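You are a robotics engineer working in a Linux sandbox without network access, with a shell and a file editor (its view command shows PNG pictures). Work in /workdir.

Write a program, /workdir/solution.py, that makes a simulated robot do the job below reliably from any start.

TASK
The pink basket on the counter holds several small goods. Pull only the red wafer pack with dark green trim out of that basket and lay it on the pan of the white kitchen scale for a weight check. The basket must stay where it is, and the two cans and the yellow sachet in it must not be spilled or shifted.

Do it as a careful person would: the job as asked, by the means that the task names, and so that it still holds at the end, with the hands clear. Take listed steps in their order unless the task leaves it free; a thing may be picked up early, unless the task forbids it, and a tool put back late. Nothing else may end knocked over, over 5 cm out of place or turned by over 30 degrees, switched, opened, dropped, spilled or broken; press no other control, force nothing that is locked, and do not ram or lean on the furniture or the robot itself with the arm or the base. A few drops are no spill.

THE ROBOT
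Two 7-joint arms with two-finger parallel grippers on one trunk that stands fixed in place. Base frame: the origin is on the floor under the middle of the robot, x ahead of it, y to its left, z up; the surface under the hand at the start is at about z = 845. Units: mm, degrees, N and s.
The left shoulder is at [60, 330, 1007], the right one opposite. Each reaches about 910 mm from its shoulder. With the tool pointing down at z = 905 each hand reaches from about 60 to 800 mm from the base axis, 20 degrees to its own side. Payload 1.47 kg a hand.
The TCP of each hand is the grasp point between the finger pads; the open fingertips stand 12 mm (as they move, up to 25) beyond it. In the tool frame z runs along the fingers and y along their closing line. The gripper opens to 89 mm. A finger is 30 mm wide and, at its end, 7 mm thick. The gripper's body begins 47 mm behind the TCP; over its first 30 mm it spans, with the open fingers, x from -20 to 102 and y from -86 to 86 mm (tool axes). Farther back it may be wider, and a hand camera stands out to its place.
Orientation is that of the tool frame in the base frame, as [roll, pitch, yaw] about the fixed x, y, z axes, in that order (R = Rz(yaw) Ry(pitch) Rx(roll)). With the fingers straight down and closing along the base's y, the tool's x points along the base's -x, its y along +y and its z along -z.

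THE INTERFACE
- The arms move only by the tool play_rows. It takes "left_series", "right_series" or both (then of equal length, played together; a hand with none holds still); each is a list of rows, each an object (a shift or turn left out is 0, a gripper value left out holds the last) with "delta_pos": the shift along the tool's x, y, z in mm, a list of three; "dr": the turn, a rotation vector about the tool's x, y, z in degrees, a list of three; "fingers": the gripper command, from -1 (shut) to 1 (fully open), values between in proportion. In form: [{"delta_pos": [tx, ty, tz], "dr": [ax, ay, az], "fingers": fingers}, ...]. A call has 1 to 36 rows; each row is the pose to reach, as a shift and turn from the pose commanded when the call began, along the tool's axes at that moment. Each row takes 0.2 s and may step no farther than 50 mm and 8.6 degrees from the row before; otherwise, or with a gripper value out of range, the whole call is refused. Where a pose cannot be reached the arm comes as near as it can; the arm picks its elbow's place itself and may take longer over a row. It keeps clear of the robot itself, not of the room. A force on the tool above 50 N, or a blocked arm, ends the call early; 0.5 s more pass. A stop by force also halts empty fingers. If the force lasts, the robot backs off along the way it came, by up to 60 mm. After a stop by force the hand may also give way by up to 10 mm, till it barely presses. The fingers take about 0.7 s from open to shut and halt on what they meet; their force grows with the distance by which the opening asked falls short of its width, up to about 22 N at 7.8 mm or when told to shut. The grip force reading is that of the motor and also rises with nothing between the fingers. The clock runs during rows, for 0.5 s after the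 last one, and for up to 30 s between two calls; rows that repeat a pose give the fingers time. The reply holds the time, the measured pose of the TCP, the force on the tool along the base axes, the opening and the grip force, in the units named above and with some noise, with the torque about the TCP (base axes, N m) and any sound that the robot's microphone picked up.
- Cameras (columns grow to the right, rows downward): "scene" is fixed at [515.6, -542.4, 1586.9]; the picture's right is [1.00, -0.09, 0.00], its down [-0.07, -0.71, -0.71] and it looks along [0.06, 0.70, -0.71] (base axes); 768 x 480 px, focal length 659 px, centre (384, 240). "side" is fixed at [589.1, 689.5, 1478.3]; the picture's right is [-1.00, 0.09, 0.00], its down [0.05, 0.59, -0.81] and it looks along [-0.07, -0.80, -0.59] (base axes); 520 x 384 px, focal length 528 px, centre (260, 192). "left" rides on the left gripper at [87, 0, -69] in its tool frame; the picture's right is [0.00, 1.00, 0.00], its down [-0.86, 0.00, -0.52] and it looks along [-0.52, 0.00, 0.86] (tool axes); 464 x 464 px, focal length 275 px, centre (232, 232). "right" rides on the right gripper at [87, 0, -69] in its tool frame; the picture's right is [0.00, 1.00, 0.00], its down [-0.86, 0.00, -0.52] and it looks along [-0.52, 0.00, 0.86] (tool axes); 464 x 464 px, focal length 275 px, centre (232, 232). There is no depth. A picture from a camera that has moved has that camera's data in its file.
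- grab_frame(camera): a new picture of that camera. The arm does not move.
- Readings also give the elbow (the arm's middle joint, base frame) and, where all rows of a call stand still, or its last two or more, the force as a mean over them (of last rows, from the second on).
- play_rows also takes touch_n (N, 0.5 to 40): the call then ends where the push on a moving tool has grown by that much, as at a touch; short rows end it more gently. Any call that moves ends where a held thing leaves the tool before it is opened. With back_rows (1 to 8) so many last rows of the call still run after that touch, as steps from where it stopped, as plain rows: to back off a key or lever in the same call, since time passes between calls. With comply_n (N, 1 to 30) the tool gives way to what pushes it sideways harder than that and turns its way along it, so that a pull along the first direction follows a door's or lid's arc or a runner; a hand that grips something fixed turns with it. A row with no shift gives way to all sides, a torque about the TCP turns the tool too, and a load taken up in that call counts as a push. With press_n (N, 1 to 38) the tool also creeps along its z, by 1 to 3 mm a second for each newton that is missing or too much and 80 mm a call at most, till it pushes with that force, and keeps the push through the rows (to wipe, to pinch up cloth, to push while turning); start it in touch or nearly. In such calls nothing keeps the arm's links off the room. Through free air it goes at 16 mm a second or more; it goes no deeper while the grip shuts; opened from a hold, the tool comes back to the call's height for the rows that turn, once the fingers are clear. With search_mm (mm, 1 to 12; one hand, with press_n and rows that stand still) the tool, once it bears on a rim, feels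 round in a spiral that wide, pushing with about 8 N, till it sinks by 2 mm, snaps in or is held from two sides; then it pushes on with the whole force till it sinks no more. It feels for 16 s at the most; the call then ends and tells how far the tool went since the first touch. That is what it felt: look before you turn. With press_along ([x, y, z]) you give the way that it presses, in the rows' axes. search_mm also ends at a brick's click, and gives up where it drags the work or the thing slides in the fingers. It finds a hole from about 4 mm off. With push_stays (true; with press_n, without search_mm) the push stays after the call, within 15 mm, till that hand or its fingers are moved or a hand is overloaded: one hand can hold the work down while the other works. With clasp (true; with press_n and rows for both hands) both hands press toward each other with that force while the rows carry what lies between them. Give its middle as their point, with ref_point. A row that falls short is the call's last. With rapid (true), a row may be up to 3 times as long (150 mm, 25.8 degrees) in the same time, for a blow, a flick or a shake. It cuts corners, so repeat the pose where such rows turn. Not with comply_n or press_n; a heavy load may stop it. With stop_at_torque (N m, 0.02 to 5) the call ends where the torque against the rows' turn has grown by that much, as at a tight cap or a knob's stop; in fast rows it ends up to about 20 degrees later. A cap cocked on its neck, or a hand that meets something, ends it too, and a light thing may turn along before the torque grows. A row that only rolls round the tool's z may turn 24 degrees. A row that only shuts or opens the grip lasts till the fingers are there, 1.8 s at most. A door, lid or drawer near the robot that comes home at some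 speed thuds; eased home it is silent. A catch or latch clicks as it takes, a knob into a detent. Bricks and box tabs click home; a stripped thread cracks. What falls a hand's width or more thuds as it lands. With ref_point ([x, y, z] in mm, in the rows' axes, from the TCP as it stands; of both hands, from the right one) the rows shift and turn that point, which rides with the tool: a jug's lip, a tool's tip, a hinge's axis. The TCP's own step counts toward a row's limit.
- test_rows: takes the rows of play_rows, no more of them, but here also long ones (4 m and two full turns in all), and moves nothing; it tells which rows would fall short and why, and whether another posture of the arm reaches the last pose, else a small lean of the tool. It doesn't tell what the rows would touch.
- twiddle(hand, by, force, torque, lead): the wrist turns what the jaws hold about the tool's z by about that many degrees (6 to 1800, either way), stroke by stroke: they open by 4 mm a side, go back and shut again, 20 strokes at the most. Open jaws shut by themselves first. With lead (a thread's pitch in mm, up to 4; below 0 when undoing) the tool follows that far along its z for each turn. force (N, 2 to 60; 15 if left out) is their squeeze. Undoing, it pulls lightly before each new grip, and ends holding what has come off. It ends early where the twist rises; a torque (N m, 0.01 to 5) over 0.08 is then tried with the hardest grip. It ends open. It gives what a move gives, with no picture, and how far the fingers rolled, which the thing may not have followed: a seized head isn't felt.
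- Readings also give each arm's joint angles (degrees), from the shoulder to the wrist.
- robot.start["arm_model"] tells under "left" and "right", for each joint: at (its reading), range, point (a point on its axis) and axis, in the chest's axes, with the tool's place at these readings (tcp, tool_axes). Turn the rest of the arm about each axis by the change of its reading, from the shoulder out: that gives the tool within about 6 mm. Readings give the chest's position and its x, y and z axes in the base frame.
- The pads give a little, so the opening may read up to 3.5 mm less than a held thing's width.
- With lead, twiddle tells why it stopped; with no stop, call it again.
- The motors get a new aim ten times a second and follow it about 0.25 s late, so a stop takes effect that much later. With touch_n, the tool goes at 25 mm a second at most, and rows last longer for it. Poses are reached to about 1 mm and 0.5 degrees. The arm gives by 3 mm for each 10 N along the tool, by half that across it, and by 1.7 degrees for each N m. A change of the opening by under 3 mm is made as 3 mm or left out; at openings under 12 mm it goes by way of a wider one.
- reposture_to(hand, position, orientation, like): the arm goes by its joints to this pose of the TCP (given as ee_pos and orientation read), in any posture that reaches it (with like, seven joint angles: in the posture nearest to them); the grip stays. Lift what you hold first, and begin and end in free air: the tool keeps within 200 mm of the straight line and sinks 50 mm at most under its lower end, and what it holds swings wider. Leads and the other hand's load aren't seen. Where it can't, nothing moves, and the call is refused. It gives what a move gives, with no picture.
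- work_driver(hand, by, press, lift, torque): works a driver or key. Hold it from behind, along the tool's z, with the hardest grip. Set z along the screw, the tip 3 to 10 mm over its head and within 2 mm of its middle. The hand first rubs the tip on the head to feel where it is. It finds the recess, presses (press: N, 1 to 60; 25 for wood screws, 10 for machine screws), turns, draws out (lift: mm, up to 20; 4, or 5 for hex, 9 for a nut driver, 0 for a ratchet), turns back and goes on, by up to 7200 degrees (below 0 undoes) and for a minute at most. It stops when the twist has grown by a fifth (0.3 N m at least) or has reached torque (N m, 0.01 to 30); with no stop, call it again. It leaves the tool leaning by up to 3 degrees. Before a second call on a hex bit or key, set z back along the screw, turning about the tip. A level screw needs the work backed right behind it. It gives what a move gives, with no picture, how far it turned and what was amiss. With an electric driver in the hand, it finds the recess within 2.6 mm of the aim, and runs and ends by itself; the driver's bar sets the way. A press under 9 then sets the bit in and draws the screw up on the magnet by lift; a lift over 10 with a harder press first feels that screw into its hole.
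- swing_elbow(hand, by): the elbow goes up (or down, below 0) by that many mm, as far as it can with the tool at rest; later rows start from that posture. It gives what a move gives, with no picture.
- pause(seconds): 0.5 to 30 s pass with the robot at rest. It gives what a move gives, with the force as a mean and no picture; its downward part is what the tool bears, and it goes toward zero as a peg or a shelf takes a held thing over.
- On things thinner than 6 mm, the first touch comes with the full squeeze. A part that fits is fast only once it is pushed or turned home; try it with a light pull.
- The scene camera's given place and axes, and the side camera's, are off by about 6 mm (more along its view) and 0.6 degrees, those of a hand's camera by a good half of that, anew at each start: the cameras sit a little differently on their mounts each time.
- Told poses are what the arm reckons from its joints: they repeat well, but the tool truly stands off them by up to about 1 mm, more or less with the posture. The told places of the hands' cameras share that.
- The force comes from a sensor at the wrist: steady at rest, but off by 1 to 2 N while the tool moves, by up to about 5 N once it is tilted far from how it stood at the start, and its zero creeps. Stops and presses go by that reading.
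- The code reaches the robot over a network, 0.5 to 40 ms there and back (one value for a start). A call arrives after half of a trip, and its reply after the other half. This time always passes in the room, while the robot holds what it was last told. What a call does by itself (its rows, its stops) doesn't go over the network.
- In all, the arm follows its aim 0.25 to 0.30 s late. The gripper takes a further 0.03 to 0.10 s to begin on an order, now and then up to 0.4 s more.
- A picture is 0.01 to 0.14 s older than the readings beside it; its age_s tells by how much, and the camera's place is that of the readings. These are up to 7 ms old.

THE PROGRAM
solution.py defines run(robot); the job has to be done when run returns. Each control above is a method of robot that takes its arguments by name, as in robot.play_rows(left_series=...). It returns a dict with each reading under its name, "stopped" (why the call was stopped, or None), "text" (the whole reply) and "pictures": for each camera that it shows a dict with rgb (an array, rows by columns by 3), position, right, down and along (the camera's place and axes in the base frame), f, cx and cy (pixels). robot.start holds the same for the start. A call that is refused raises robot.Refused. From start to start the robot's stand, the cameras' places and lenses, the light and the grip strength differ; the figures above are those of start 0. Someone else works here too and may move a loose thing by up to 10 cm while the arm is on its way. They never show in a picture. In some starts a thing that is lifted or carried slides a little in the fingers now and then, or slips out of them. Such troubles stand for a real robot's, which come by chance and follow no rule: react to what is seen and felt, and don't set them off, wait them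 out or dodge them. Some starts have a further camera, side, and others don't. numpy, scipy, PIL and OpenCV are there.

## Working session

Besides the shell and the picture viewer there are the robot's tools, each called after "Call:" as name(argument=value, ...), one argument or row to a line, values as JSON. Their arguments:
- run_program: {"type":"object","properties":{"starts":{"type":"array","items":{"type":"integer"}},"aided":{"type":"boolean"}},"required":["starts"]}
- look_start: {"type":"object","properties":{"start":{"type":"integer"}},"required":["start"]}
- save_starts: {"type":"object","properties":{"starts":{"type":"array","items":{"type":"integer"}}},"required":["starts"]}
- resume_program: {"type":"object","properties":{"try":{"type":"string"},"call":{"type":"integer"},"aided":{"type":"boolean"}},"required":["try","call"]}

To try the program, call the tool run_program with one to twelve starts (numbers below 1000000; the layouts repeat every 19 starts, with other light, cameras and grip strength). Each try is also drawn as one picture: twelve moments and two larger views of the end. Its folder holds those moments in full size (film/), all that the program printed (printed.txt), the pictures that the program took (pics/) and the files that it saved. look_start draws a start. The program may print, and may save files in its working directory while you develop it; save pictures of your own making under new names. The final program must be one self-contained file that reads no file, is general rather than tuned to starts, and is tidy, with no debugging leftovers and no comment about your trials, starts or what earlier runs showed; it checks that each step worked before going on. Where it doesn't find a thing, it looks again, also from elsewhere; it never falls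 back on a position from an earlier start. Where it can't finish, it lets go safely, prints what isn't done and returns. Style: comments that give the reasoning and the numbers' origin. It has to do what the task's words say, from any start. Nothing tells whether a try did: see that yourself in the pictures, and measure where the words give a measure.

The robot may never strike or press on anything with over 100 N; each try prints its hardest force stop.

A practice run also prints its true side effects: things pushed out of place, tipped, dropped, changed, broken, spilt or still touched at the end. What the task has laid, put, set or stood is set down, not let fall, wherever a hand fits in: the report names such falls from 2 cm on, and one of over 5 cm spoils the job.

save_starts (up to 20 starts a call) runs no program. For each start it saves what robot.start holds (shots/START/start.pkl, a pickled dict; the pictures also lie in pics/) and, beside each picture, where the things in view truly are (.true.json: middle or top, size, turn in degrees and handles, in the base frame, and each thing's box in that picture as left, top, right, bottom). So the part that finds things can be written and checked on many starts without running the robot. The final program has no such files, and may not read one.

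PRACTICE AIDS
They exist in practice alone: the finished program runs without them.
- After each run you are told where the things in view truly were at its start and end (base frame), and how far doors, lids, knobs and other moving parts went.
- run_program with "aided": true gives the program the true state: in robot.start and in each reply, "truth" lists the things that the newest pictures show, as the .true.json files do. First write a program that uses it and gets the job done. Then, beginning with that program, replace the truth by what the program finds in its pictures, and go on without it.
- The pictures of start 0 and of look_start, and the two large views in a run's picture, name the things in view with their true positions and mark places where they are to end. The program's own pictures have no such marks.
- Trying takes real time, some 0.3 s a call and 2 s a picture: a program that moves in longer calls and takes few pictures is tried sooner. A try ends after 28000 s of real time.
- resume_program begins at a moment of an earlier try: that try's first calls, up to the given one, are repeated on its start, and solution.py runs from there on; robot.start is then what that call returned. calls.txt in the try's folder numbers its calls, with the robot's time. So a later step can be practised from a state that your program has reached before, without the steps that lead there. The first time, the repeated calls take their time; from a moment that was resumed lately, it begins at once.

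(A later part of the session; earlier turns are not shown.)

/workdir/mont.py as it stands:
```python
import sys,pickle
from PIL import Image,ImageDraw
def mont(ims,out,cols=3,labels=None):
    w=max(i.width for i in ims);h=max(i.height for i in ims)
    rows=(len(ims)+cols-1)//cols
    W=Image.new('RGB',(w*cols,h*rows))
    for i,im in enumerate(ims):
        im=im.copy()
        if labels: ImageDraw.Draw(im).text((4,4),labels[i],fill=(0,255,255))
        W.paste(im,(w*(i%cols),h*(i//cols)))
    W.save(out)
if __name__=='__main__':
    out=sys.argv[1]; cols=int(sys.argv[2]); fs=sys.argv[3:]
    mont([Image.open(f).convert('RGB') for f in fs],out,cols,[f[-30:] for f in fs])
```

Call:
run_program(
  starts=[13,14,15,16,17,18,19,20,21,22,23,24],
  aided=true,
)

```text
start 13: the program ran to its end; ended at 34 s after 36 calls; force stops 0; side effects: new wafer pack was dropped, not set down; wafer pack was let fall 7 cm into its place; picture: runs/007_start13/film.png
truly, at the start (base frame, mm): wafer pack middle [505.0, 18.0, 859.0], turned -90.0 degrees; kitchen scale pan top [773.0, -50.0, 863.0], turned -90.0 degrees; liver spread can middle [455.0, 110.0, 867.0], turned -90.0 degrees; mango drink sachet middle [505.0, -88.0, 853.0], turned -90.0 degrees; meat loaf can middle [560.0, 113.0, 891.0], turned -90.0 degrees; pink basket middle [505.0, 0.0, 879.0], turned -90.0 degrees; refill bottle cap middle [700.0, 225.0, 1033.0], turned -90.0 degrees; fish sauce cap middle [690.0, -230.0, 1011.0], turned -50.0 degrees; soy sauce cap middle [680.0, -315.0, 1033.0], turned -160.0 degrees; empty refill bottle middle [700.0, 225.0, 942.0], turned -90.0 degrees; fish sauce bottle middle [690.0, -230.0, 930.0], turned -50.0 degrees; soy sauce bottle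 middle [680.0, -315.0, 942.0], turned -160.0 degrees; soy sauce cap middle [695.0, -400.0, 1033.0], turned 70.0 degrees; kitchen scale tare button middle [669.0, -105.0, 864.0], slid to -0.0 (shut 0.0, open 2.0)
truly, at the end (base frame, mm): wafer pack middle [657.0, -39.0, 871.0]; kitchen scale pan top [773.0, -50.0, 863.0], turned -90.0 degrees; liver spread can middle [455.0, 110.0, 867.0], turned -90.0 degrees; mango drink sachet middle [505.0, -88.0, 853.0], turned -90.0 degrees; meat loaf can middle [560.0, 113.0, 891.0], turned -90.0 degrees; pink basket middle [505.0, 0.0, 879.0], turned -90.0 degrees; fish sauce cap middle [690.0, -230.0, 1011.0], turned -50.0 degrees; kitchen scale tare button middle [669.0, -105.0, 864.0], slid to -0.0 (shut 0.0, open 2.0); fish sauce bottle middle [690.0, -230.0, 930.0], turned -50.0 degrees; soy sauce cap middle [680.0, -315.0, 1033.0], turned -160.0 degrees; soy sauce bottle middle [680.0, -315.0, 942.0], turned -160.0 degrees; kitchen scale middle [755.0, -50.0, 854.0], turned -90.0 degrees; soy sauce cap middle [695.0, -400.0, 1033.0], turned 70.0 degrees; soy sauce bottle middle [695.0, -400.0, 942.0], turned 70.0 degrees; tuna can middle [810.0, -295.0, 893.0], turned -165.0 degrees; sponge middle [860.0, -185.0, 861.0], turned 0.0 degrees
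truly, parts that move: kitchen scale tare button slides from 0 (shut) to 2 (open) mm: -0 at the start, -0 to -0 on the way, -0 at the end; left counter cupboard door turns from 0 (shut) to 108 (open) degrees: 0 at the start, 0 to 0 on the way, 0 at the end
170.0 [[708.0, -60.0, 873.0], [702.0, -6.0, 874.0], [608.0, -18.0, 872.0], [613.0, -72.0, 869.0]]

start 14: the program ran to its end; ended at 36 s after 36 calls; force stops 0; side effects: new wafer pack was dropped, not set down; wafer pack was let fall 9 cm into its place; picture: runs/007_start14/film.png
truly, at the start (base frame, mm): wafer pack middle [505.0, 18.0, 859.0], turned -90.0 degrees; kitchen scale pan top [773.0, -50.0, 863.0], turned -90.0 degrees; liver spread can middle [455.0, 110.0, 867.0], turned -90.0 degrees; mango drink sachet middle [505.0, -88.0, 853.0], turned -90.0 degrees; meat loaf can middle [560.0, 113.0, 891.0], turned -90.0 degrees; pink basket middle [505.0, 0.0, 879.0], turned -90.0 degrees; fish sauce cap middle [690.0, -230.0, 1011.0], turned -50.0 degrees; soy sauce cap middle [680.0, -315.0, 1033.0], turned -160.0 degrees; refill bottle cap middle [700.0, 225.0, 1033.0], turned -90.0 degrees; fish sauce bottle middle [690.0, -230.0, 930.0], turned -50.0 degrees; soy sauce bottle middle [680.0, -315.0, 942.0], turned -160.0 degrees; kitchen scale tare button middle [669.0, -105.0, 864.0], slid to -0.0 (shut 0.0, open 2.0); empty refill bottle middle [700.0, 225.0, 942.0], turned -90.0 degrees; soy sauce cap middle [695.0, -400.0, 1033.0], turned 70.0 degrees
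truly, at the end (base frame, mm): wafer pack middle [505.0, 8.0, 858.0]; kitchen scale pan top [773.0, -50.0, 863.0], turned -90.0 degrees; liver spread can middle [455.0, 110.0, 867.0], turned -90.0 degrees; mango drink sachet middle [505.0, -89.0, 853.0], turned -90.0 degrees; meat loaf can middle [560.0, 113.0, 891.0], turned -90.0 degrees; pink basket middle [505.0, 0.0, 879.0], turned -90.0 degrees; fish sauce cap middle [690.0, -230.0, 1011.0], turned -50.0 degrees; kitchen scale tare button middle [669.0, -105.0, 864.0], slid to -0.0 (shut 0.0, open 2.0); fish sauce bottle middle [690.0, -230.0, 930.0], turned -50.0 degrees; soy sauce cap middle [680.0, -315.0, 1033.0], turned -160.0 degrees; soy sauce bottle middle [680.0, -315.0, 942.0], turned -160.0 degrees; kitchen scale middle [755.0, -50.0, 854.0], turned -90.0 degrees; refill bottle cap middle [700.0, 225.0, 1033.0], turned -90.0 degrees; soy sauce cap middle [695.0, -400.0, 1033.0], turned 70.0 degrees; empty refill bottle middle [700.0, 225.0, 942.0], turned -90.0 degrees; rice scoop middle [770.0, 110.0, 866.0], turned 2.0 degrees
truly, parts that move: kitchen scale tare button slides from 0 (shut) to 2 (open) mm: -0 at the start, -0 to -0 on the way, -0 at the end; left counter cupboard door turns from 0 (shut) to 108 (open) degrees: 0 at the start, 0 to 0 on the way, 0 at the end
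170.0 [[532.0, -41.0, 860.0], [532.0, 56.0, 858.0], [478.0, 57.0, 855.0], [477.0, -41.0, 858.0]]

start 15: the program ran to its end; ended at 33 s after 36 calls; force stops 0; side effects: none; picture: runs/007_start15/film.png
truly, at the start (base frame, mm): wafer pack middle [505.0, 18.0, 859.0], turned -90.0 degrees; kitchen scale pan top [773.0, -50.0, 863.0], turned -90.0 degrees; liver spread can middle [455.0, 110.0, 867.0], turned -90.0 degrees; mango drink sachet middle [505.0, -88.0, 853.0], turned -90.0 degrees; meat loaf can middle [560.0, 113.0, 891.0], turned -90.0 degrees; pink basket middle [505.0, 0.0, 879.0], turned -90.0 degrees; refill bottle cap middle [700.0, 225.0, 1033.0], turned -90.0 degrees; empty refill bottle middle [700.0, 225.0, 942.0], turned -90.0 degrees; fish sauce cap middle [690.0, -230.0, 1011.0], turned -50.0 degrees; soy sauce cap middle [680.0, -315.0, 1033.0], turned -160.0 degrees; fish sauce bottle middle [690.0, -230.0, 930.0], turned -50.0 degrees; credit slip middle [700.0, 322.0, 846.0], its own corners [[635.0, 286.0, 845.0], [762.0, 282.0, 845.0], [765.0, 358.0, 845.0], [638.0, 362.0, 845.0]], 100% lying open; soy sauce bottle middle [680.0, -315.0, 942.0], turned -160.0 degrees; kitchen scale tare button middle [669.0, -105.0, 864.0], slid to -0.0 (shut 0.0, open 2.0); soy sauce cap middle [695.0, -400.0, 1033.0], turned 70.0 degrees; coin middle [675.0, 440.0, 846.0], turned -90.0 degrees
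truly, at the end (base frame, mm): wafer pack middle [551.0, 25.0, 858.0]; kitchen scale pan top [773.0, -50.0, 863.0], turned -90.0 degrees; liver spread can middle [455.0, 110.0, 867.0], turned -90.0 degrees; mango drink sachet middle [505.0, -88.0, 853.0], turned -90.0 degrees; meat loaf can middle [560.0, 113.0, 891.0], turned -90.0 degrees; pink basket middle [505.0, 0.0, 879.0], turned -90.0 degrees; fish sauce cap middle [690.0, -230.0, 1011.0], turned -50.0 degrees; kitchen scale tare button middle [669.0, -105.0, 864.0], slid to -0.0 (shut 0.0, open 2.0); fish sauce bottle middle [690.0, -230.0, 930.0], turned -50.0 degrees; soy sauce cap middle [680.0, -315.0, 1033.0], turned -160.0 degrees; kitchen scale middle [755.0, -50.0, 854.0], turned -90.0 degrees; soy sauce bottle middle [680.0, -315.0, 942.0], turned -160.0 degrees; refill bottle cap middle [700.0, 225.0, 1033.0], turned -90.0 degrees; empty refill bottle middle [700.0, 225.0, 942.0], turned -90.0 degrees; rice scoop middle [770.0, 110.0, 866.0], turned 2.0 degrees; soy sauce cap middle [695.0, -400.0, 1033.0], turned 70.0 degrees
truly, parts that move: kitchen scale tare button slides from 0 (shut) to 2 (open) mm: -0 at the start, -0 to -0 on the way, -0 at the end
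105.0 [[578.0, -25.0, 858.0], [578.0, 75.0, 859.0], [525.0, 75.0, 857.0], [524.0, -25.0, 857.0]]

start 16: the program ran to its end; ended at 35 s after 36 calls; force stops 0; side effects: new wafer pack was dropped, not set down; wafer pack was let fall 7 cm into its place; picture: runs/007_start16/film.png
truly, at the start (base frame, mm): wafer pack middle [505.0, 18.0, 859.0], turned -90.0 degrees; kitchen scale pan top [773.0, -50.0, 863.0], turned -90.0 degrees; liver spread can middle [455.0, 110.0, 867.0], turned -90.0 degrees; mango drink sachet middle [505.0, -88.0, 853.0], turned -90.0 degrees; meat loaf can middle [560.0, 113.0, 891.0], turned -90.0 degrees; pink basket middle [505.0, 0.0, 879.0], turned -90.0 degrees; soy sauce cap middle [680.0, -315.0, 1033.0], turned -160.0 degrees; fish sauce cap middle [690.0, -230.0, 1011.0], turned -50.0 degrees; soy sauce bottle middle [680.0, -315.0, 942.0], turned -160.0 degrees; fish sauce bottle middle [690.0, -230.0, 930.0], turned -50.0 degrees; soy sauce cap middle [695.0, -400.0, 1033.0], turned 70.0 degrees; refill bottle cap middle [700.0, 225.0, 1033.0], turned -90.0 degrees; kitchen scale tare button middle [669.0, -105.0, 864.0], slid to -0.0 (shut 0.0, open 2.0); soy sauce bottle middle [695.0, -400.0, 942.0], turned 70.0 degrees; soy sauce cap middle [685.0, -480.0, 1033.0], turned 25.0 degrees; empty refill bottle middle [700.0, 225.0, 942.0], turned -90.0 degrees
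truly, at the end (base frame, mm): wafer pack middle [581.0, -7.0, 880.0]; kitchen scale pan top [773.0, -50.0, 863.0], turned -90.0 degrees; liver spread can middle [455.0, 110.0, 867.0], turned -90.0 degrees; mango drink sachet middle [505.0, -88.0, 853.0], turned -90.0 degrees; meat loaf can middle [560.0, 113.0, 891.0], turned -90.0 degrees; pink basket middle [505.0, 0.0, 879.0], turned -90.0 degrees; fish sauce cap middle [690.0, -230.0, 1011.0], turned -50.0 degrees; kitchen scale tare button middle [669.0, -105.0, 864.0], slid to -0.0 (shut 0.0, open 2.0); fish sauce bottle middle [690.0, -230.0, 930.0], turned -50.0 degrees; soy sauce cap middle [680.0, -315.0, 1033.0], turned -160.0 degrees; soy sauce bottle middle [680.0, -315.0, 942.0], turned -160.0 degrees; kitchen scale middle [755.0, -50.0, 854.0], turned -90.0 degrees; soy sauce cap middle [695.0, -400.0, 1033.0], turned 70.0 degrees; refill bottle cap middle [700.0, 225.0, 1033.0], turned -90.0 degrees; rice scoop middle [770.0, 110.0, 866.0], turned 2.0 degrees; soy sauce bottle middle [695.0, -400.0, 942.0], turned 70.0 degrees
truly, parts that move: kitchen scale tare button slides from 0 (shut) to 2 (open) mm: -0 at the start, -0 to -0 on the way, -0 at the end; left counter cupboard door turns from 0 (shut) to 108 (open) degrees: 0 at the start, 0 to 0 on the way, 0 at the end
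90.0 [[615.0, -9.0, 923.0], [604.0, 40.0, 900.0], [539.0, -5.0, 851.0], [562.0, -53.0, 857.0]]

start 17: the program ran to its end; ended at 34 s after 36 calls; force stops 0; side effects: none; picture: runs/007_start17/film.png
truly, at the start (base frame, mm): wafer pack middle [505.0, 18.0, 859.0], turned -90.0 degrees; kitchen scale pan top [773.0, -50.0, 863.0], turned -90.0 degrees; liver spread can middle [455.0, 110.0, 867.0], turned -90.0 degrees; mango drink sachet middle [505.0, -88.0, 853.0], turned -90.0 degrees; meat loaf can middle [560.0, 113.0, 891.0], turned -90.0 degrees; pink basket middle [505.0, 0.0, 879.0], turned -90.0 degrees; soy sauce cap middle [680.0, -315.0, 1033.0], turned -160.0 degrees; fish sauce cap middle [690.0, -230.0, 1011.0], turned -50.0 degrees; soy sauce bottle middle [680.0, -315.0, 942.0], turned -160.0 degrees; fish sauce bottle middle [690.0, -230.0, 930.0], turned -50.0 degrees; soy sauce cap middle [695.0, -400.0, 1033.0], turned 70.0 degrees; refill bottle cap middle [700.0, 225.0, 1033.0], turned -90.0 degrees; kitchen scale tare button middle [669.0, -105.0, 864.0], slid to -0.0 (shut 0.0, open 2.0); soy sauce bottle middle [695.0, -400.0, 942.0], turned 70.0 degrees; soy sauce cap middle [685.0, -480.0, 1033.0], turned 25.0 degrees; empty refill bottle middle [700.0, 225.0, 942.0], turned -90.0 degrees
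truly, at the end (base frame, mm): wafer pack middle [541.0, 28.0, 858.0]; kitchen scale pan top [773.0, -50.0, 863.0], turned -90.0 degrees; liver spread can middle [455.0, 110.0, 867.0], turned -90.0 degrees; mango drink sachet middle [506.0, -88.0, 853.0], turned -90.0 degrees; meat loaf can middle [560.0, 113.0, 891.0], turned -90.0 degrees; pink basket middle [506.0, 0.0, 879.0], turned -90.0 degrees; fish sauce cap middle [690.0, -230.0, 1011.0], turned -50.0 degrees; kitchen scale tare button middle [669.0, -105.0, 864.0], slid to -0.0 (shut 0.0, open 2.0); fish sauce bottle middle [690.0, -230.0, 930.0], turned -50.0 degrees; soy sauce cap middle [680.0, -315.0, 1033.0], turned -160.0 degrees; kitchen scale middle [755.0, -50.0, 854.0], turned -90.0 degrees; soy sauce bottle middle [680.0, -315.0, 942.0], turned -160.0 degrees; refill bottle cap middle [700.0, 225.0, 1033.0], turned -90.0 degrees; empty refill bottle middle [700.0, 225.0, 942.0], turned -90.0 degrees; rice scoop middle [770.0, 110.0, 866.0], turned 2.0 degrees; soy sauce cap middle [695.0, -400.0, 1033.0], turned 70.0 degrees
truly, parts that move: kitchen scale tare button slides from 0 (shut) to 2 (open) mm: -0 at the start, -0 to -0 on the way, -0 at the end
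120.0 [[568.0, -22.0, 859.0], [569.0, 77.0, 859.0], [515.0, 77.0, 857.0], [514.0, -21.0, 858.0]]

start 18: the program ran to its end; ended at 35 s after 36 calls; force stops 0; side effects: new wafer pack was dropped, not set down; wafer pack was let fall 5 cm into its place; picture: runs/007_start18/film.png
truly, at the start (base frame, mm): wafer pack middle [505.0, 18.0, 859.0], turned -90.0 degrees; kitchen scale pan top [773.0, -50.0, 863.0], turned -90.0 degrees; liver spread can middle [455.0, 110.0, 867.0], turned -90.0 degrees; mango drink sachet middle [505.0, -88.0, 853.0], turned -90.0 degrees; meat loaf can middle [560.0, 113.0, 891.0], turned -90.0 degrees; pink basket middle [505.0, 0.0, 879.0], turned -90.0 degrees; fish sauce cap middle [690.0, -230.0, 1011.0], turned -50.0 degrees; refill bottle cap middle [700.0, 225.0, 1033.0], turned -90.0 degrees; soy sauce cap middle [680.0, -315.0, 1033.0], turned -160.0 degrees; fish sauce bottle middle [690.0, -230.0, 930.0], turned -50.0 degrees; kitchen scale tare button middle [669.0, -105.0, 864.0], slid to -0.0 (shut 0.0, open 2.0); soy sauce bottle middle [680.0, -315.0, 942.0], turned -160.0 degrees; empty refill bottle middle [700.0, 225.0, 942.0], turned -90.0 degrees; soy sauce cap middle [695.0, -400.0, 1033.0], turned 70.0 degrees
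truly, at the end (base frame, mm): wafer pack middle [592.0, -8.0, 890.0]; kitchen scale pan top [773.0, -50.0, 863.0], turned -90.0 degrees; liver spread can middle [455.0, 110.0, 867.0], turned -90.0 degrees; mango drink sachet middle [505.0, -88.0, 853.0], turned -90.0 degrees; meat loaf can middle [560.0, 113.0, 891.0], turned -90.0 degrees; pink basket middle [505.0, 0.0, 879.0], turned -90.0 degrees; fish sauce cap middle [690.0, -230.0, 1011.0], turned -50.0 degrees; kitchen scale tare button middle [669.0, -105.0, 864.0], slid to -0.0 (shut 0.0, open 2.0); fish sauce bottle middle [690.0, -230.0, 930.0], turned -50.0 degrees; soy sauce cap middle [680.0, -315.0, 1033.0], turned -160.0 degrees; soy sauce bottle middle [680.0, -315.0, 942.0], turned -160.0 degrees; kitchen scale middle [755.0, -50.0, 854.0], turned -90.0 degrees; soy sauce cap middle [695.0, -400.0, 1033.0], turned 70.0 degrees; refill bottle cap middle [700.0, 225.0, 1033.0], turned -90.0 degrees; rice scoop middle [770.0, 110.0, 866.0], turned 2.0 degrees; soy sauce bottle middle [695.0, -400.0, 942.0], turned 70.0 degrees
truly, parts that move: kitchen scale tare button slides from 0 (shut) to 2 (open) mm: -0 at the start, -0 to -0 on the way, -0 at the end; left counter cupboard door turns from 0 (shut) to 108 (open) degrees: 0 at the start, 0 to 0 on the way, 0 at the end
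105.0 [[613.0, -18.0, 940.0], [608.0, 34.0, 923.0], [563.0, 1.0, 851.0], [577.0, -50.0, 856.0]]

start 19: the program ran to its end; ended at 36 s after 36 calls; force stops 0; side effects: new wafer pack was dropped, not set down; wafer pack was let fall 9 cm into its place; picture: runs/007_start19/film.png
truly, at the start (base frame, mm): wafer pack middle [505.0, 68.0, 859.0], turned -90.0 degrees; kitchen scale pan top [773.0, 0.0, 863.0], turned -90.0 degrees; liver spread can middle [455.0, 160.0, 867.0], turned -90.0 degrees; mango drink sachet middle [505.0, -38.0, 853.0], turned -90.0 degrees; meat loaf can middle [560.0, 163.0, 891.0], turned -90.0 degrees; pink basket middle [505.0, 50.0, 879.0], turned -90.0 degrees; fish sauce cap middle [690.0, -180.0, 1011.0], turned -50.0 degrees; refill bottle cap middle [700.0, 275.0, 1033.0], turned -90.0 degrees; soy sauce cap middle [680.0, -265.0, 1033.0], turned -160.0 degrees; empty refill bottle middle [700.0, 275.0, 942.0], turned -90.0 degrees; soy sauce cap middle [695.0, -350.0, 1033.0], turned 70.0 degrees; fish sauce bottle middle [690.0, -180.0, 930.0], turned -50.0 degrees; soy sauce bottle middle [680.0, -265.0, 942.0], turned -160.0 degrees; kitchen scale tare button middle [669.0, -55.0, 864.0], slid to -0.0 (shut 0.0, open 2.0)
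truly, at the end (base frame, mm): wafer pack middle [547.0, 45.0, 858.0]; kitchen scale pan top [773.0, 0.0, 863.0], turned -90.0 degrees; liver spread can middle [455.0, 160.0, 867.0], turned -90.0 degrees; mango drink sachet middle [505.0, -38.0, 853.0], turned -90.0 degrees; meat loaf can middle [560.0, 163.0, 891.0], turned -90.0 degrees; pink basket middle [505.0, 50.0, 879.0], turned -90.0 degrees; fish sauce cap middle [690.0, -180.0, 1011.0], turned -50.0 degrees; kitchen scale tare button middle [669.0, -55.0, 864.0], slid to -0.0 (shut 0.0, open 2.0); fish sauce bottle middle [690.0, -180.0, 930.0], turned -50.0 degrees; soy sauce cap middle [680.0, -265.0, 1033.0], turned -160.0 degrees; soy sauce bottle middle [680.0, -265.0, 942.0], turned -160.0 degrees; kitchen scale middle [755.0, 0.0, 854.0], turned -90.0 degrees; soy sauce cap middle [695.0, -350.0, 1033.0], turned 70.0 degrees; refill bottle cap middle [700.0, 275.0, 1033.0], turned -90.0 degrees; soy sauce bottle middle [695.0, -350.0, 942.0], turned 70.0 degrees; rice scoop middle [770.0, 160.0, 866.0], turned 2.0 degrees
truly, parts that move: kitchen scale tare button slides from 0 (shut) to 2 (open) mm: -0 at the start, -0 to -0 on the way, -0 at the end; left counter cupboard door turns from 0 (shut) to 108 (open) degrees: 0 at the start, 0 to 0 on the way, 0 at the end
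45.0 [[600.0, 41.0, 865.0], [581.0, 90.0, 855.0], [492.0, 50.0, 856.0], [514.0, 1.0, 860.0]]

start 20: the program ran to its end; ended at 35 s after 36 calls; force stops 0; side effects: new wafer pack was dropped, not set down; wafer pack was let fall 6 cm into its place; picture: runs/007_start20/film.png
truly, at the start (base frame, mm): wafer pack middle [455.0, 18.0, 859.0], turned -90.0 degrees; kitchen scale pan top [723.0, -50.0, 863.0], turned -90.0 degrees; liver spread can middle [405.0, 110.0, 867.0], turned -90.0 degrees; mango drink sachet middle [455.0, -88.0, 853.0], turned -90.0 degrees; meat loaf can middle [510.0, 113.0, 891.0], turned -90.0 degrees; pink basket middle [455.0, 0.0, 879.0], turned -90.0 degrees; refill bottle cap middle [650.0, 225.0, 1033.0], turned -90.0 degrees; fish sauce cap middle [640.0, -230.0, 1011.0], turned -50.0 degrees; soy sauce cap middle [630.0, -315.0, 1033.0], turned -160.0 degrees; empty refill bottle middle [650.0, 225.0, 942.0], turned -90.0 degrees; fish sauce bottle middle [640.0, -230.0, 930.0], turned -50.0 degrees; kitchen scale tare button middle [619.0, -105.0, 864.0], slid to -0.0 (shut 0.0, open 2.0); soy sauce cap middle [645.0, -400.0, 1033.0], turned 70.0 degrees; soy sauce bottle middle [630.0, -315.0, 942.0], turned -160.0 degrees
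truly, at the end (base frame, mm): wafer pack middle [603.0, -20.0, 883.0]; kitchen scale pan top [723.0, -50.0, 863.0], turned -90.0 degrees; liver spread can middle [405.0, 110.0, 867.0], turned -90.0 degrees; mango drink sachet middle [455.0, -88.0, 853.0], turned -90.0 degrees; meat loaf can middle [510.0, 113.0, 891.0], turned -90.0 degrees; pink basket middle [455.0, 0.0, 879.0], turned -90.0 degrees; fish sauce cap middle [640.0, -230.0, 1011.0], turned -50.0 degrees; kitchen scale tare button middle [619.0, -105.0, 864.0], slid to -0.0 (shut 0.0, open 2.0); fish sauce bottle middle [640.0, -230.0, 930.0], turned -50.0 degrees; soy sauce cap middle [630.0, -315.0, 1033.0], turned -160.0 degrees; soy sauce bottle middle [630.0, -315.0, 942.0], turned -160.0 degrees; kitchen scale middle [705.0, -50.0, 854.0], turned -90.0 degrees; soy sauce cap middle [645.0, -400.0, 1033.0], turned 70.0 degrees; refill bottle cap middle [650.0, 225.0, 1033.0], turned -90.0 degrees; tuna can middle [760.0, -295.0, 893.0], turned -165.0 degrees; rice scoop middle [720.0, 110.0, 866.0], turned 2.0 degrees
truly, parts that move: kitchen scale tare button slides from 0 (shut) to 2 (open) mm: -0 at the start, -0 to -0 on the way, -0 at the end; left counter cupboard door turns from 0 (shut) to 108 (open) degrees: 0 at the start, 0 to 0 on the way, 0 at the end
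140.0 [[653.0, -19.0, 866.0], [627.0, 29.0, 871.0], [564.0, -23.0, 918.0], [578.0, -68.0, 893.0]]

start 21: the program ran to its end; ended at 35 s after 36 calls; force stops 0; side effects: wafer pack was let fall 4 cm into its place; picture: runs/007_start21/film.png
truly, at the start (base frame, mm): wafer pack middle [505.0, 18.0, 859.0], turned -90.0 degrees; kitchen scale pan top [773.0, -50.0, 863.0], turned -90.0 degrees; liver spread can middle [455.0, 110.0, 867.0], turned -90.0 degrees; mango drink sachet middle [505.0, -88.0, 853.0], turned -90.0 degrees; meat loaf can middle [560.0, 113.0, 891.0], turned -90.0 degrees; pink basket middle [505.0, 0.0, 879.0], turned -90.0 degrees; refill bottle cap middle [700.0, 225.0, 1033.0], turned -90.0 degrees; fish sauce cap middle [690.0, -230.0, 1011.0], turned -50.0 degrees; soy sauce cap middle [680.0, -315.0, 1033.0], turned -160.0 degrees; empty refill bottle middle [700.0, 225.0, 942.0], turned -90.0 degrees; fish sauce bottle middle [690.0, -230.0, 930.0], turned -50.0 degrees; soy sauce bottle middle [680.0, -315.0, 942.0], turned -160.0 degrees; kitchen scale tare button middle [669.0, -105.0, 864.0], slid to -0.0 (shut 0.0, open 2.0); soy sauce cap middle [695.0, -400.0, 1033.0], turned 70.0 degrees
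truly, at the end (base frame, mm): wafer pack middle [506.0, 2.0, 859.0]; kitchen scale pan top [773.0, -50.0, 863.0], turned -90.0 degrees; liver spread can middle [455.0, 110.0, 867.0], turned -90.0 degrees; mango drink sachet middle [505.0, -89.0, 853.0], turned -90.0 degrees; meat loaf can middle [560.0, 113.0, 891.0], turned -90.0 degrees; pink basket middle [505.0, 0.0, 879.0], turned -90.0 degrees; fish sauce cap middle [690.0, -230.0, 1011.0], turned -50.0 degrees; kitchen scale tare button middle [669.0, -105.0, 864.0], slid to -0.0 (shut 0.0, open 2.0); fish sauce bottle middle [690.0, -230.0, 930.0], turned -50.0 degrees; soy sauce cap middle [680.0, -315.0, 1033.0], turned -160.0 degrees; soy sauce bottle middle [680.0, -315.0, 942.0], turned -160.0 degrees; kitchen scale middle [755.0, -50.0, 854.0], turned -90.0 degrees; soy sauce cap middle [695.0, -400.0, 1033.0], turned 70.0 degrees; refill bottle cap middle [700.0, 225.0, 1033.0], turned -90.0 degrees; soy sauce bottle middle [695.0, -400.0, 942.0], turned 70.0 degrees; empty refill bottle middle [700.0, 225.0, 942.0], turned -90.0 degrees
truly, parts that move: kitchen scale tare button slides from 0 (shut) to 2 (open) mm: -0 at the start, -0 to -0 on the way, -0 at the end; left counter cupboard door turns from 0 (shut) to 108 (open) degrees: 0 at the start, 0 to 0 on the way, 0 at the end
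45.0 [[537.0, -44.0, 862.0], [530.0, 52.0, 857.0], [476.0, 49.0, 857.0], [482.0, -48.0, 860.0]]

start 22: the program ran to its end; ended at 33 s after 36 calls; force stops 0; side effects: new wafer pack was dropped, not set down; wafer pack was let fall 6 cm into its place; picture: runs/007_start22/film.png
truly, at the start (base frame, mm): wafer pack middle [505.0, 68.0, 859.0], turned -90.0 degrees; kitchen scale pan top [773.0, 0.0, 863.0], turned -90.0 degrees; liver spread can middle [455.0, 160.0, 867.0], turned -90.0 degrees; mango drink sachet middle [505.0, -38.0, 853.0], turned -90.0 degrees; meat loaf can middle [560.0, 163.0, 891.0], turned -90.0 degrees; pink basket middle [505.0, 50.0, 879.0], turned -90.0 degrees; soy sauce cap middle [680.0, -265.0, 1033.0], turned -160.0 degrees; fish sauce cap middle [690.0, -180.0, 1011.0], turned -50.0 degrees; refill bottle cap middle [700.0, 275.0, 1033.0], turned -90.0 degrees; soy sauce bottle middle [680.0, -265.0, 942.0], turned -160.0 degrees; fish sauce bottle middle [690.0, -180.0, 930.0], turned -50.0 degrees; soy sauce cap middle [695.0, -350.0, 1033.0], turned 70.0 degrees; kitchen scale tare button middle [669.0, -55.0, 864.0], slid to -0.0 (shut 0.0, open 2.0); soy sauce cap middle [685.0, -430.0, 1033.0], turned 25.0 degrees; soy sauce bottle middle [695.0, -350.0, 942.0], turned 70.0 degrees; empty refill bottle middle [700.0, 275.0, 942.0], turned -90.0 degrees
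truly, at the end (base frame, mm): wafer pack middle [654.0, 29.0, 883.0]; kitchen scale pan top [773.0, 0.0, 863.0], turned -90.0 degrees; liver spread can middle [455.0, 160.0, 867.0], turned -90.0 degrees; mango drink sachet middle [505.0, -38.0, 853.0], turned -90.0 degrees; meat loaf can middle [560.0, 163.0, 891.0], turned -90.0 degrees; pink basket middle [505.0, 50.0, 879.0], turned -90.0 degrees; fish sauce cap middle [690.0, -180.0, 1011.0], turned -50.0 degrees; kitchen scale tare button middle [669.0, -55.0, 864.0], slid to -0.0 (shut 0.0, open 2.0); fish sauce bottle middle [690.0, -180.0, 930.0], turned -50.0 degrees; soy sauce cap middle [680.0, -265.0, 1033.0], turned -160.0 degrees; soy sauce bottle middle [680.0, -265.0, 942.0], turned -160.0 degrees; kitchen scale middle [755.0, 0.0, 854.0], turned -90.0 degrees; soy sauce cap middle [695.0, -350.0, 1033.0], turned 70.0 degrees; refill bottle cap middle [700.0, 275.0, 1033.0], turned -90.0 degrees; tuna can middle [810.0, -245.0, 893.0], turned -165.0 degrees; soy sauce bottle middle [695.0, -350.0, 942.0], turned 70.0 degrees
truly, parts that move: kitchen scale tare button slides from 0 (shut) to 2 (open) mm: -0 at the start, -0 to -0 on the way, -0 at the end; left counter cupboard door turns from 0 (shut) to 108 (open) degrees: 0 at the start, 0 to 0 on the way, 0 at the end
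140.0 [[705.0, 30.0, 866.0], [680.0, 77.0, 870.0], [614.0, 28.0, 918.0], [628.0, -19.0, 893.0]]

start 23: the program ran to its end; ended at 35 s after 36 calls; force stops 0; side effects: wafer pack was let fall 3 cm into its place; picture: runs/007_start23/film.png
truly, at the start (base frame, mm): wafer pack middle [455.0, 18.0, 859.0], turned -90.0 degrees; kitchen scale pan top [723.0, -50.0, 863.0], turned -90.0 degrees; liver spread can middle [405.0, 110.0, 867.0], turned -90.0 degrees; mango drink sachet middle [455.0, -88.0, 853.0], turned -90.0 degrees; meat loaf can middle [510.0, 113.0, 891.0], turned -90.0 degrees; pink basket middle [455.0, 0.0, 879.0], turned -90.0 degrees; refill bottle cap middle [650.0, 225.0, 1033.0], turned -90.0 degrees; fish sauce cap middle [640.0, -230.0, 1011.0], turned -50.0 degrees; soy sauce cap middle [630.0, -315.0, 1033.0], turned -160.0 degrees; empty refill bottle middle [650.0, 225.0, 942.0], turned -90.0 degrees; fish sauce bottle middle [640.0, -230.0, 930.0], turned -50.0 degrees; soy sauce bottle middle [630.0, -315.0, 942.0], turned -160.0 degrees; kitchen scale tare button middle [619.0, -105.0, 864.0], slid to -0.0 (shut 0.0, open 2.0); soy sauce cap middle [645.0, -400.0, 1033.0], turned 70.0 degrees; rice scoop middle [720.0, 110.0, 866.0], turned 2.0 degrees; soy sauce bottle middle [645.0, -400.0, 942.0], turned 70.0 degrees
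truly, at the end (base frame, mm): wafer pack middle [487.0, 25.0, 858.0]; kitchen scale pan top [723.0, -50.0, 863.0], turned -90.0 degrees; liver spread can middle [405.0, 110.0, 867.0], turned -90.0 degrees; mango drink sachet middle [455.0, -88.0, 853.0], turned -90.0 degrees; meat loaf can middle [510.0, 113.0, 891.0], turned -90.0 degrees; pink basket middle [455.0, 0.0, 879.0], turned -90.0 degrees; fish sauce cap middle [640.0, -230.0, 1011.0], turned -50.0 degrees; kitchen scale tare button middle [619.0, -105.0, 864.0], slid to -0.0 (shut 0.0, open 2.0); fish sauce bottle middle [640.0, -230.0, 930.0], turned -50.0 degrees; soy sauce cap middle [630.0, -315.0, 1033.0], turned -160.0 degrees; kitchen scale middle [705.0, -50.0, 854.0], turned -90.0 degrees; soy sauce bottle middle [630.0, -315.0, 942.0], turned -160.0 degrees; refill bottle cap middle [650.0, 225.0, 1033.0], turned -90.0 degrees; empty refill bottle middle [650.0, 225.0, 942.0], turned -90.0 degrees; rice scoop middle [720.0, 110.0, 866.0], turned 2.0 degrees; soy sauce cap middle [645.0, -400.0, 1033.0], turned 70.0 degrees
truly, parts that move: kitchen scale tare button slides from 0 (shut) to 2 (open) mm: -0 at the start, -0 to -0 on the way, -0 at the end
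45.0 [[513.0, -24.0, 859.0], [515.0, 73.0, 858.0], [460.0, 74.0, 856.0], [458.0, -23.0, 857.0]]

start 24: the program ran to its end; ended at 36 s after 36 calls; force stops 0; side effects: new wafer pack was dropped, not set down; wafer pack was let fall 8 cm into its place; picture: runs/007_start24/film.png
truly, at the start (base frame, mm): wafer pack middle [505.0, 18.0, 859.0], turned -90.0 degrees; kitchen scale pan top [773.0, -50.0, 863.0], turned -90.0 degrees; liver spread can middle [455.0, 110.0, 867.0], turned -90.0 degrees; mango drink sachet middle [505.0, -88.0, 853.0], turned -90.0 degrees; meat loaf can middle [560.0, 113.0, 891.0], turned -90.0 degrees; pink basket middle [505.0, 0.0, 879.0], turned -90.0 degrees; refill bottle cap middle [700.0, 225.0, 1033.0], turned -90.0 degrees; empty refill bottle middle [700.0, 225.0, 942.0], turned -90.0 degrees; fish sauce cap middle [690.0, -230.0, 1011.0], turned -50.0 degrees; soy sauce cap middle [680.0, -315.0, 1033.0], turned -160.0 degrees; credit slip middle [700.0, 322.0, 846.0], its own corners [[635.0, 286.0, 845.0], [762.0, 282.0, 845.0], [765.0, 358.0, 845.0], [638.0, 362.0, 845.0]], 100% lying open; fish sauce bottle middle [690.0, -230.0, 930.0], turned -50.0 degrees; kitchen scale tare button middle [669.0, -105.0, 864.0], slid to -0.0 (shut 0.0, open 2.0); soy sauce bottle middle [680.0, -315.0, 942.0], turned -160.0 degrees; coin middle [675.0, 440.0, 846.0], turned -90.0 degrees; rice scoop middle [770.0, 110.0, 866.0], turned 2.0 degrees
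truly, at the end (base frame, mm): wafer pack middle [538.0, -2.0, 858.0]; kitchen scale pan top [773.0, -50.0, 863.0], turned -90.0 degrees; liver spread can middle [455.0, 110.0, 867.0], turned -90.0 degrees; mango drink sachet middle [505.0, -89.0, 853.0], turned -90.0 degrees; meat loaf can middle [560.0, 113.0, 891.0], turned -90.0 degrees; pink basket middle [505.0, 0.0, 879.0], turned -90.0 degrees; fish sauce cap middle [690.0, -230.0, 1011.0], turned -50.0 degrees; kitchen scale tare button middle [669.0, -105.0, 864.0], slid to -0.0 (shut 0.0, open 2.0); fish sauce bottle middle [690.0, -230.0, 930.0], turned -50.0 degrees; soy sauce cap middle [680.0, -315.0, 1033.0], turned -160.0 degrees; soy sauce bottle middle [680.0, -315.0, 942.0], turned -160.0 degrees; kitchen scale middle [755.0, -50.0, 854.0], turned -90.0 degrees; soy sauce cap middle [695.0, -400.0, 1033.0], turned 70.0 degrees; refill bottle cap middle [700.0, 225.0, 1033.0], turned -90.0 degrees; soy sauce bottle middle [695.0, -400.0, 942.0], turned 70.0 degrees; empty refill bottle middle [700.0, 225.0, 942.0], turned -90.0 degrees
truly, parts that move: kitchen scale tare button slides from 0 (shut) to 2 (open) mm: -0 at the start, -0 to -0 on the way, -0 at the end; left counter cupboard door turns from 0 (shut) to 108 (open) degrees: 0 at the start, 0 to 0 on the way, 0 at the end
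45.0 [[593.0, -11.0, 860.0], [575.0, 41.0, 854.0], [483.0, 8.0, 858.0], [502.0, -44.0, 860.0]]
```

```bash
cd /workdir; python3 -c "
import pickle
from PIL import Image
from mont import mont
ims=[];lab=[]
for s in range(13,25):
    L=pickle.load(open(f'runs/007_start{s}/log.pkl','rb'))
    if s in (14,15,17,21,23):
        print(s,[(l[0],round(l[4]['right_ee_pos'][2]),l[4]['right_width'],[int(v) for v in l[3]['wafer pack']['centre']]) for l in L if l[0] in('hover','touch','gripped','lifted')])
    l=[l for l in L if l[0]=='fallen'][0]
    ims.append(Image.fromarray(l[2]['rgb']));lab.append(str(s))
mont(ims,'/tmp/a.png',4,lab)
"
```

```text
Traceback (most recent call last):
  File "<string>", line 9, in <module>
    print(s,[(l[0],round(l[4]['right_ee_pos'][2]),l[4]['right_width'],[int(v) for v in l[3]['wafer pack']['centre']]) for l in L if l[0] in('hover','touch','gripped','lifted')])
                         ~~~~^^^^^^^^^^^^^^^^
KeyError: 'right_ee_pos'
```

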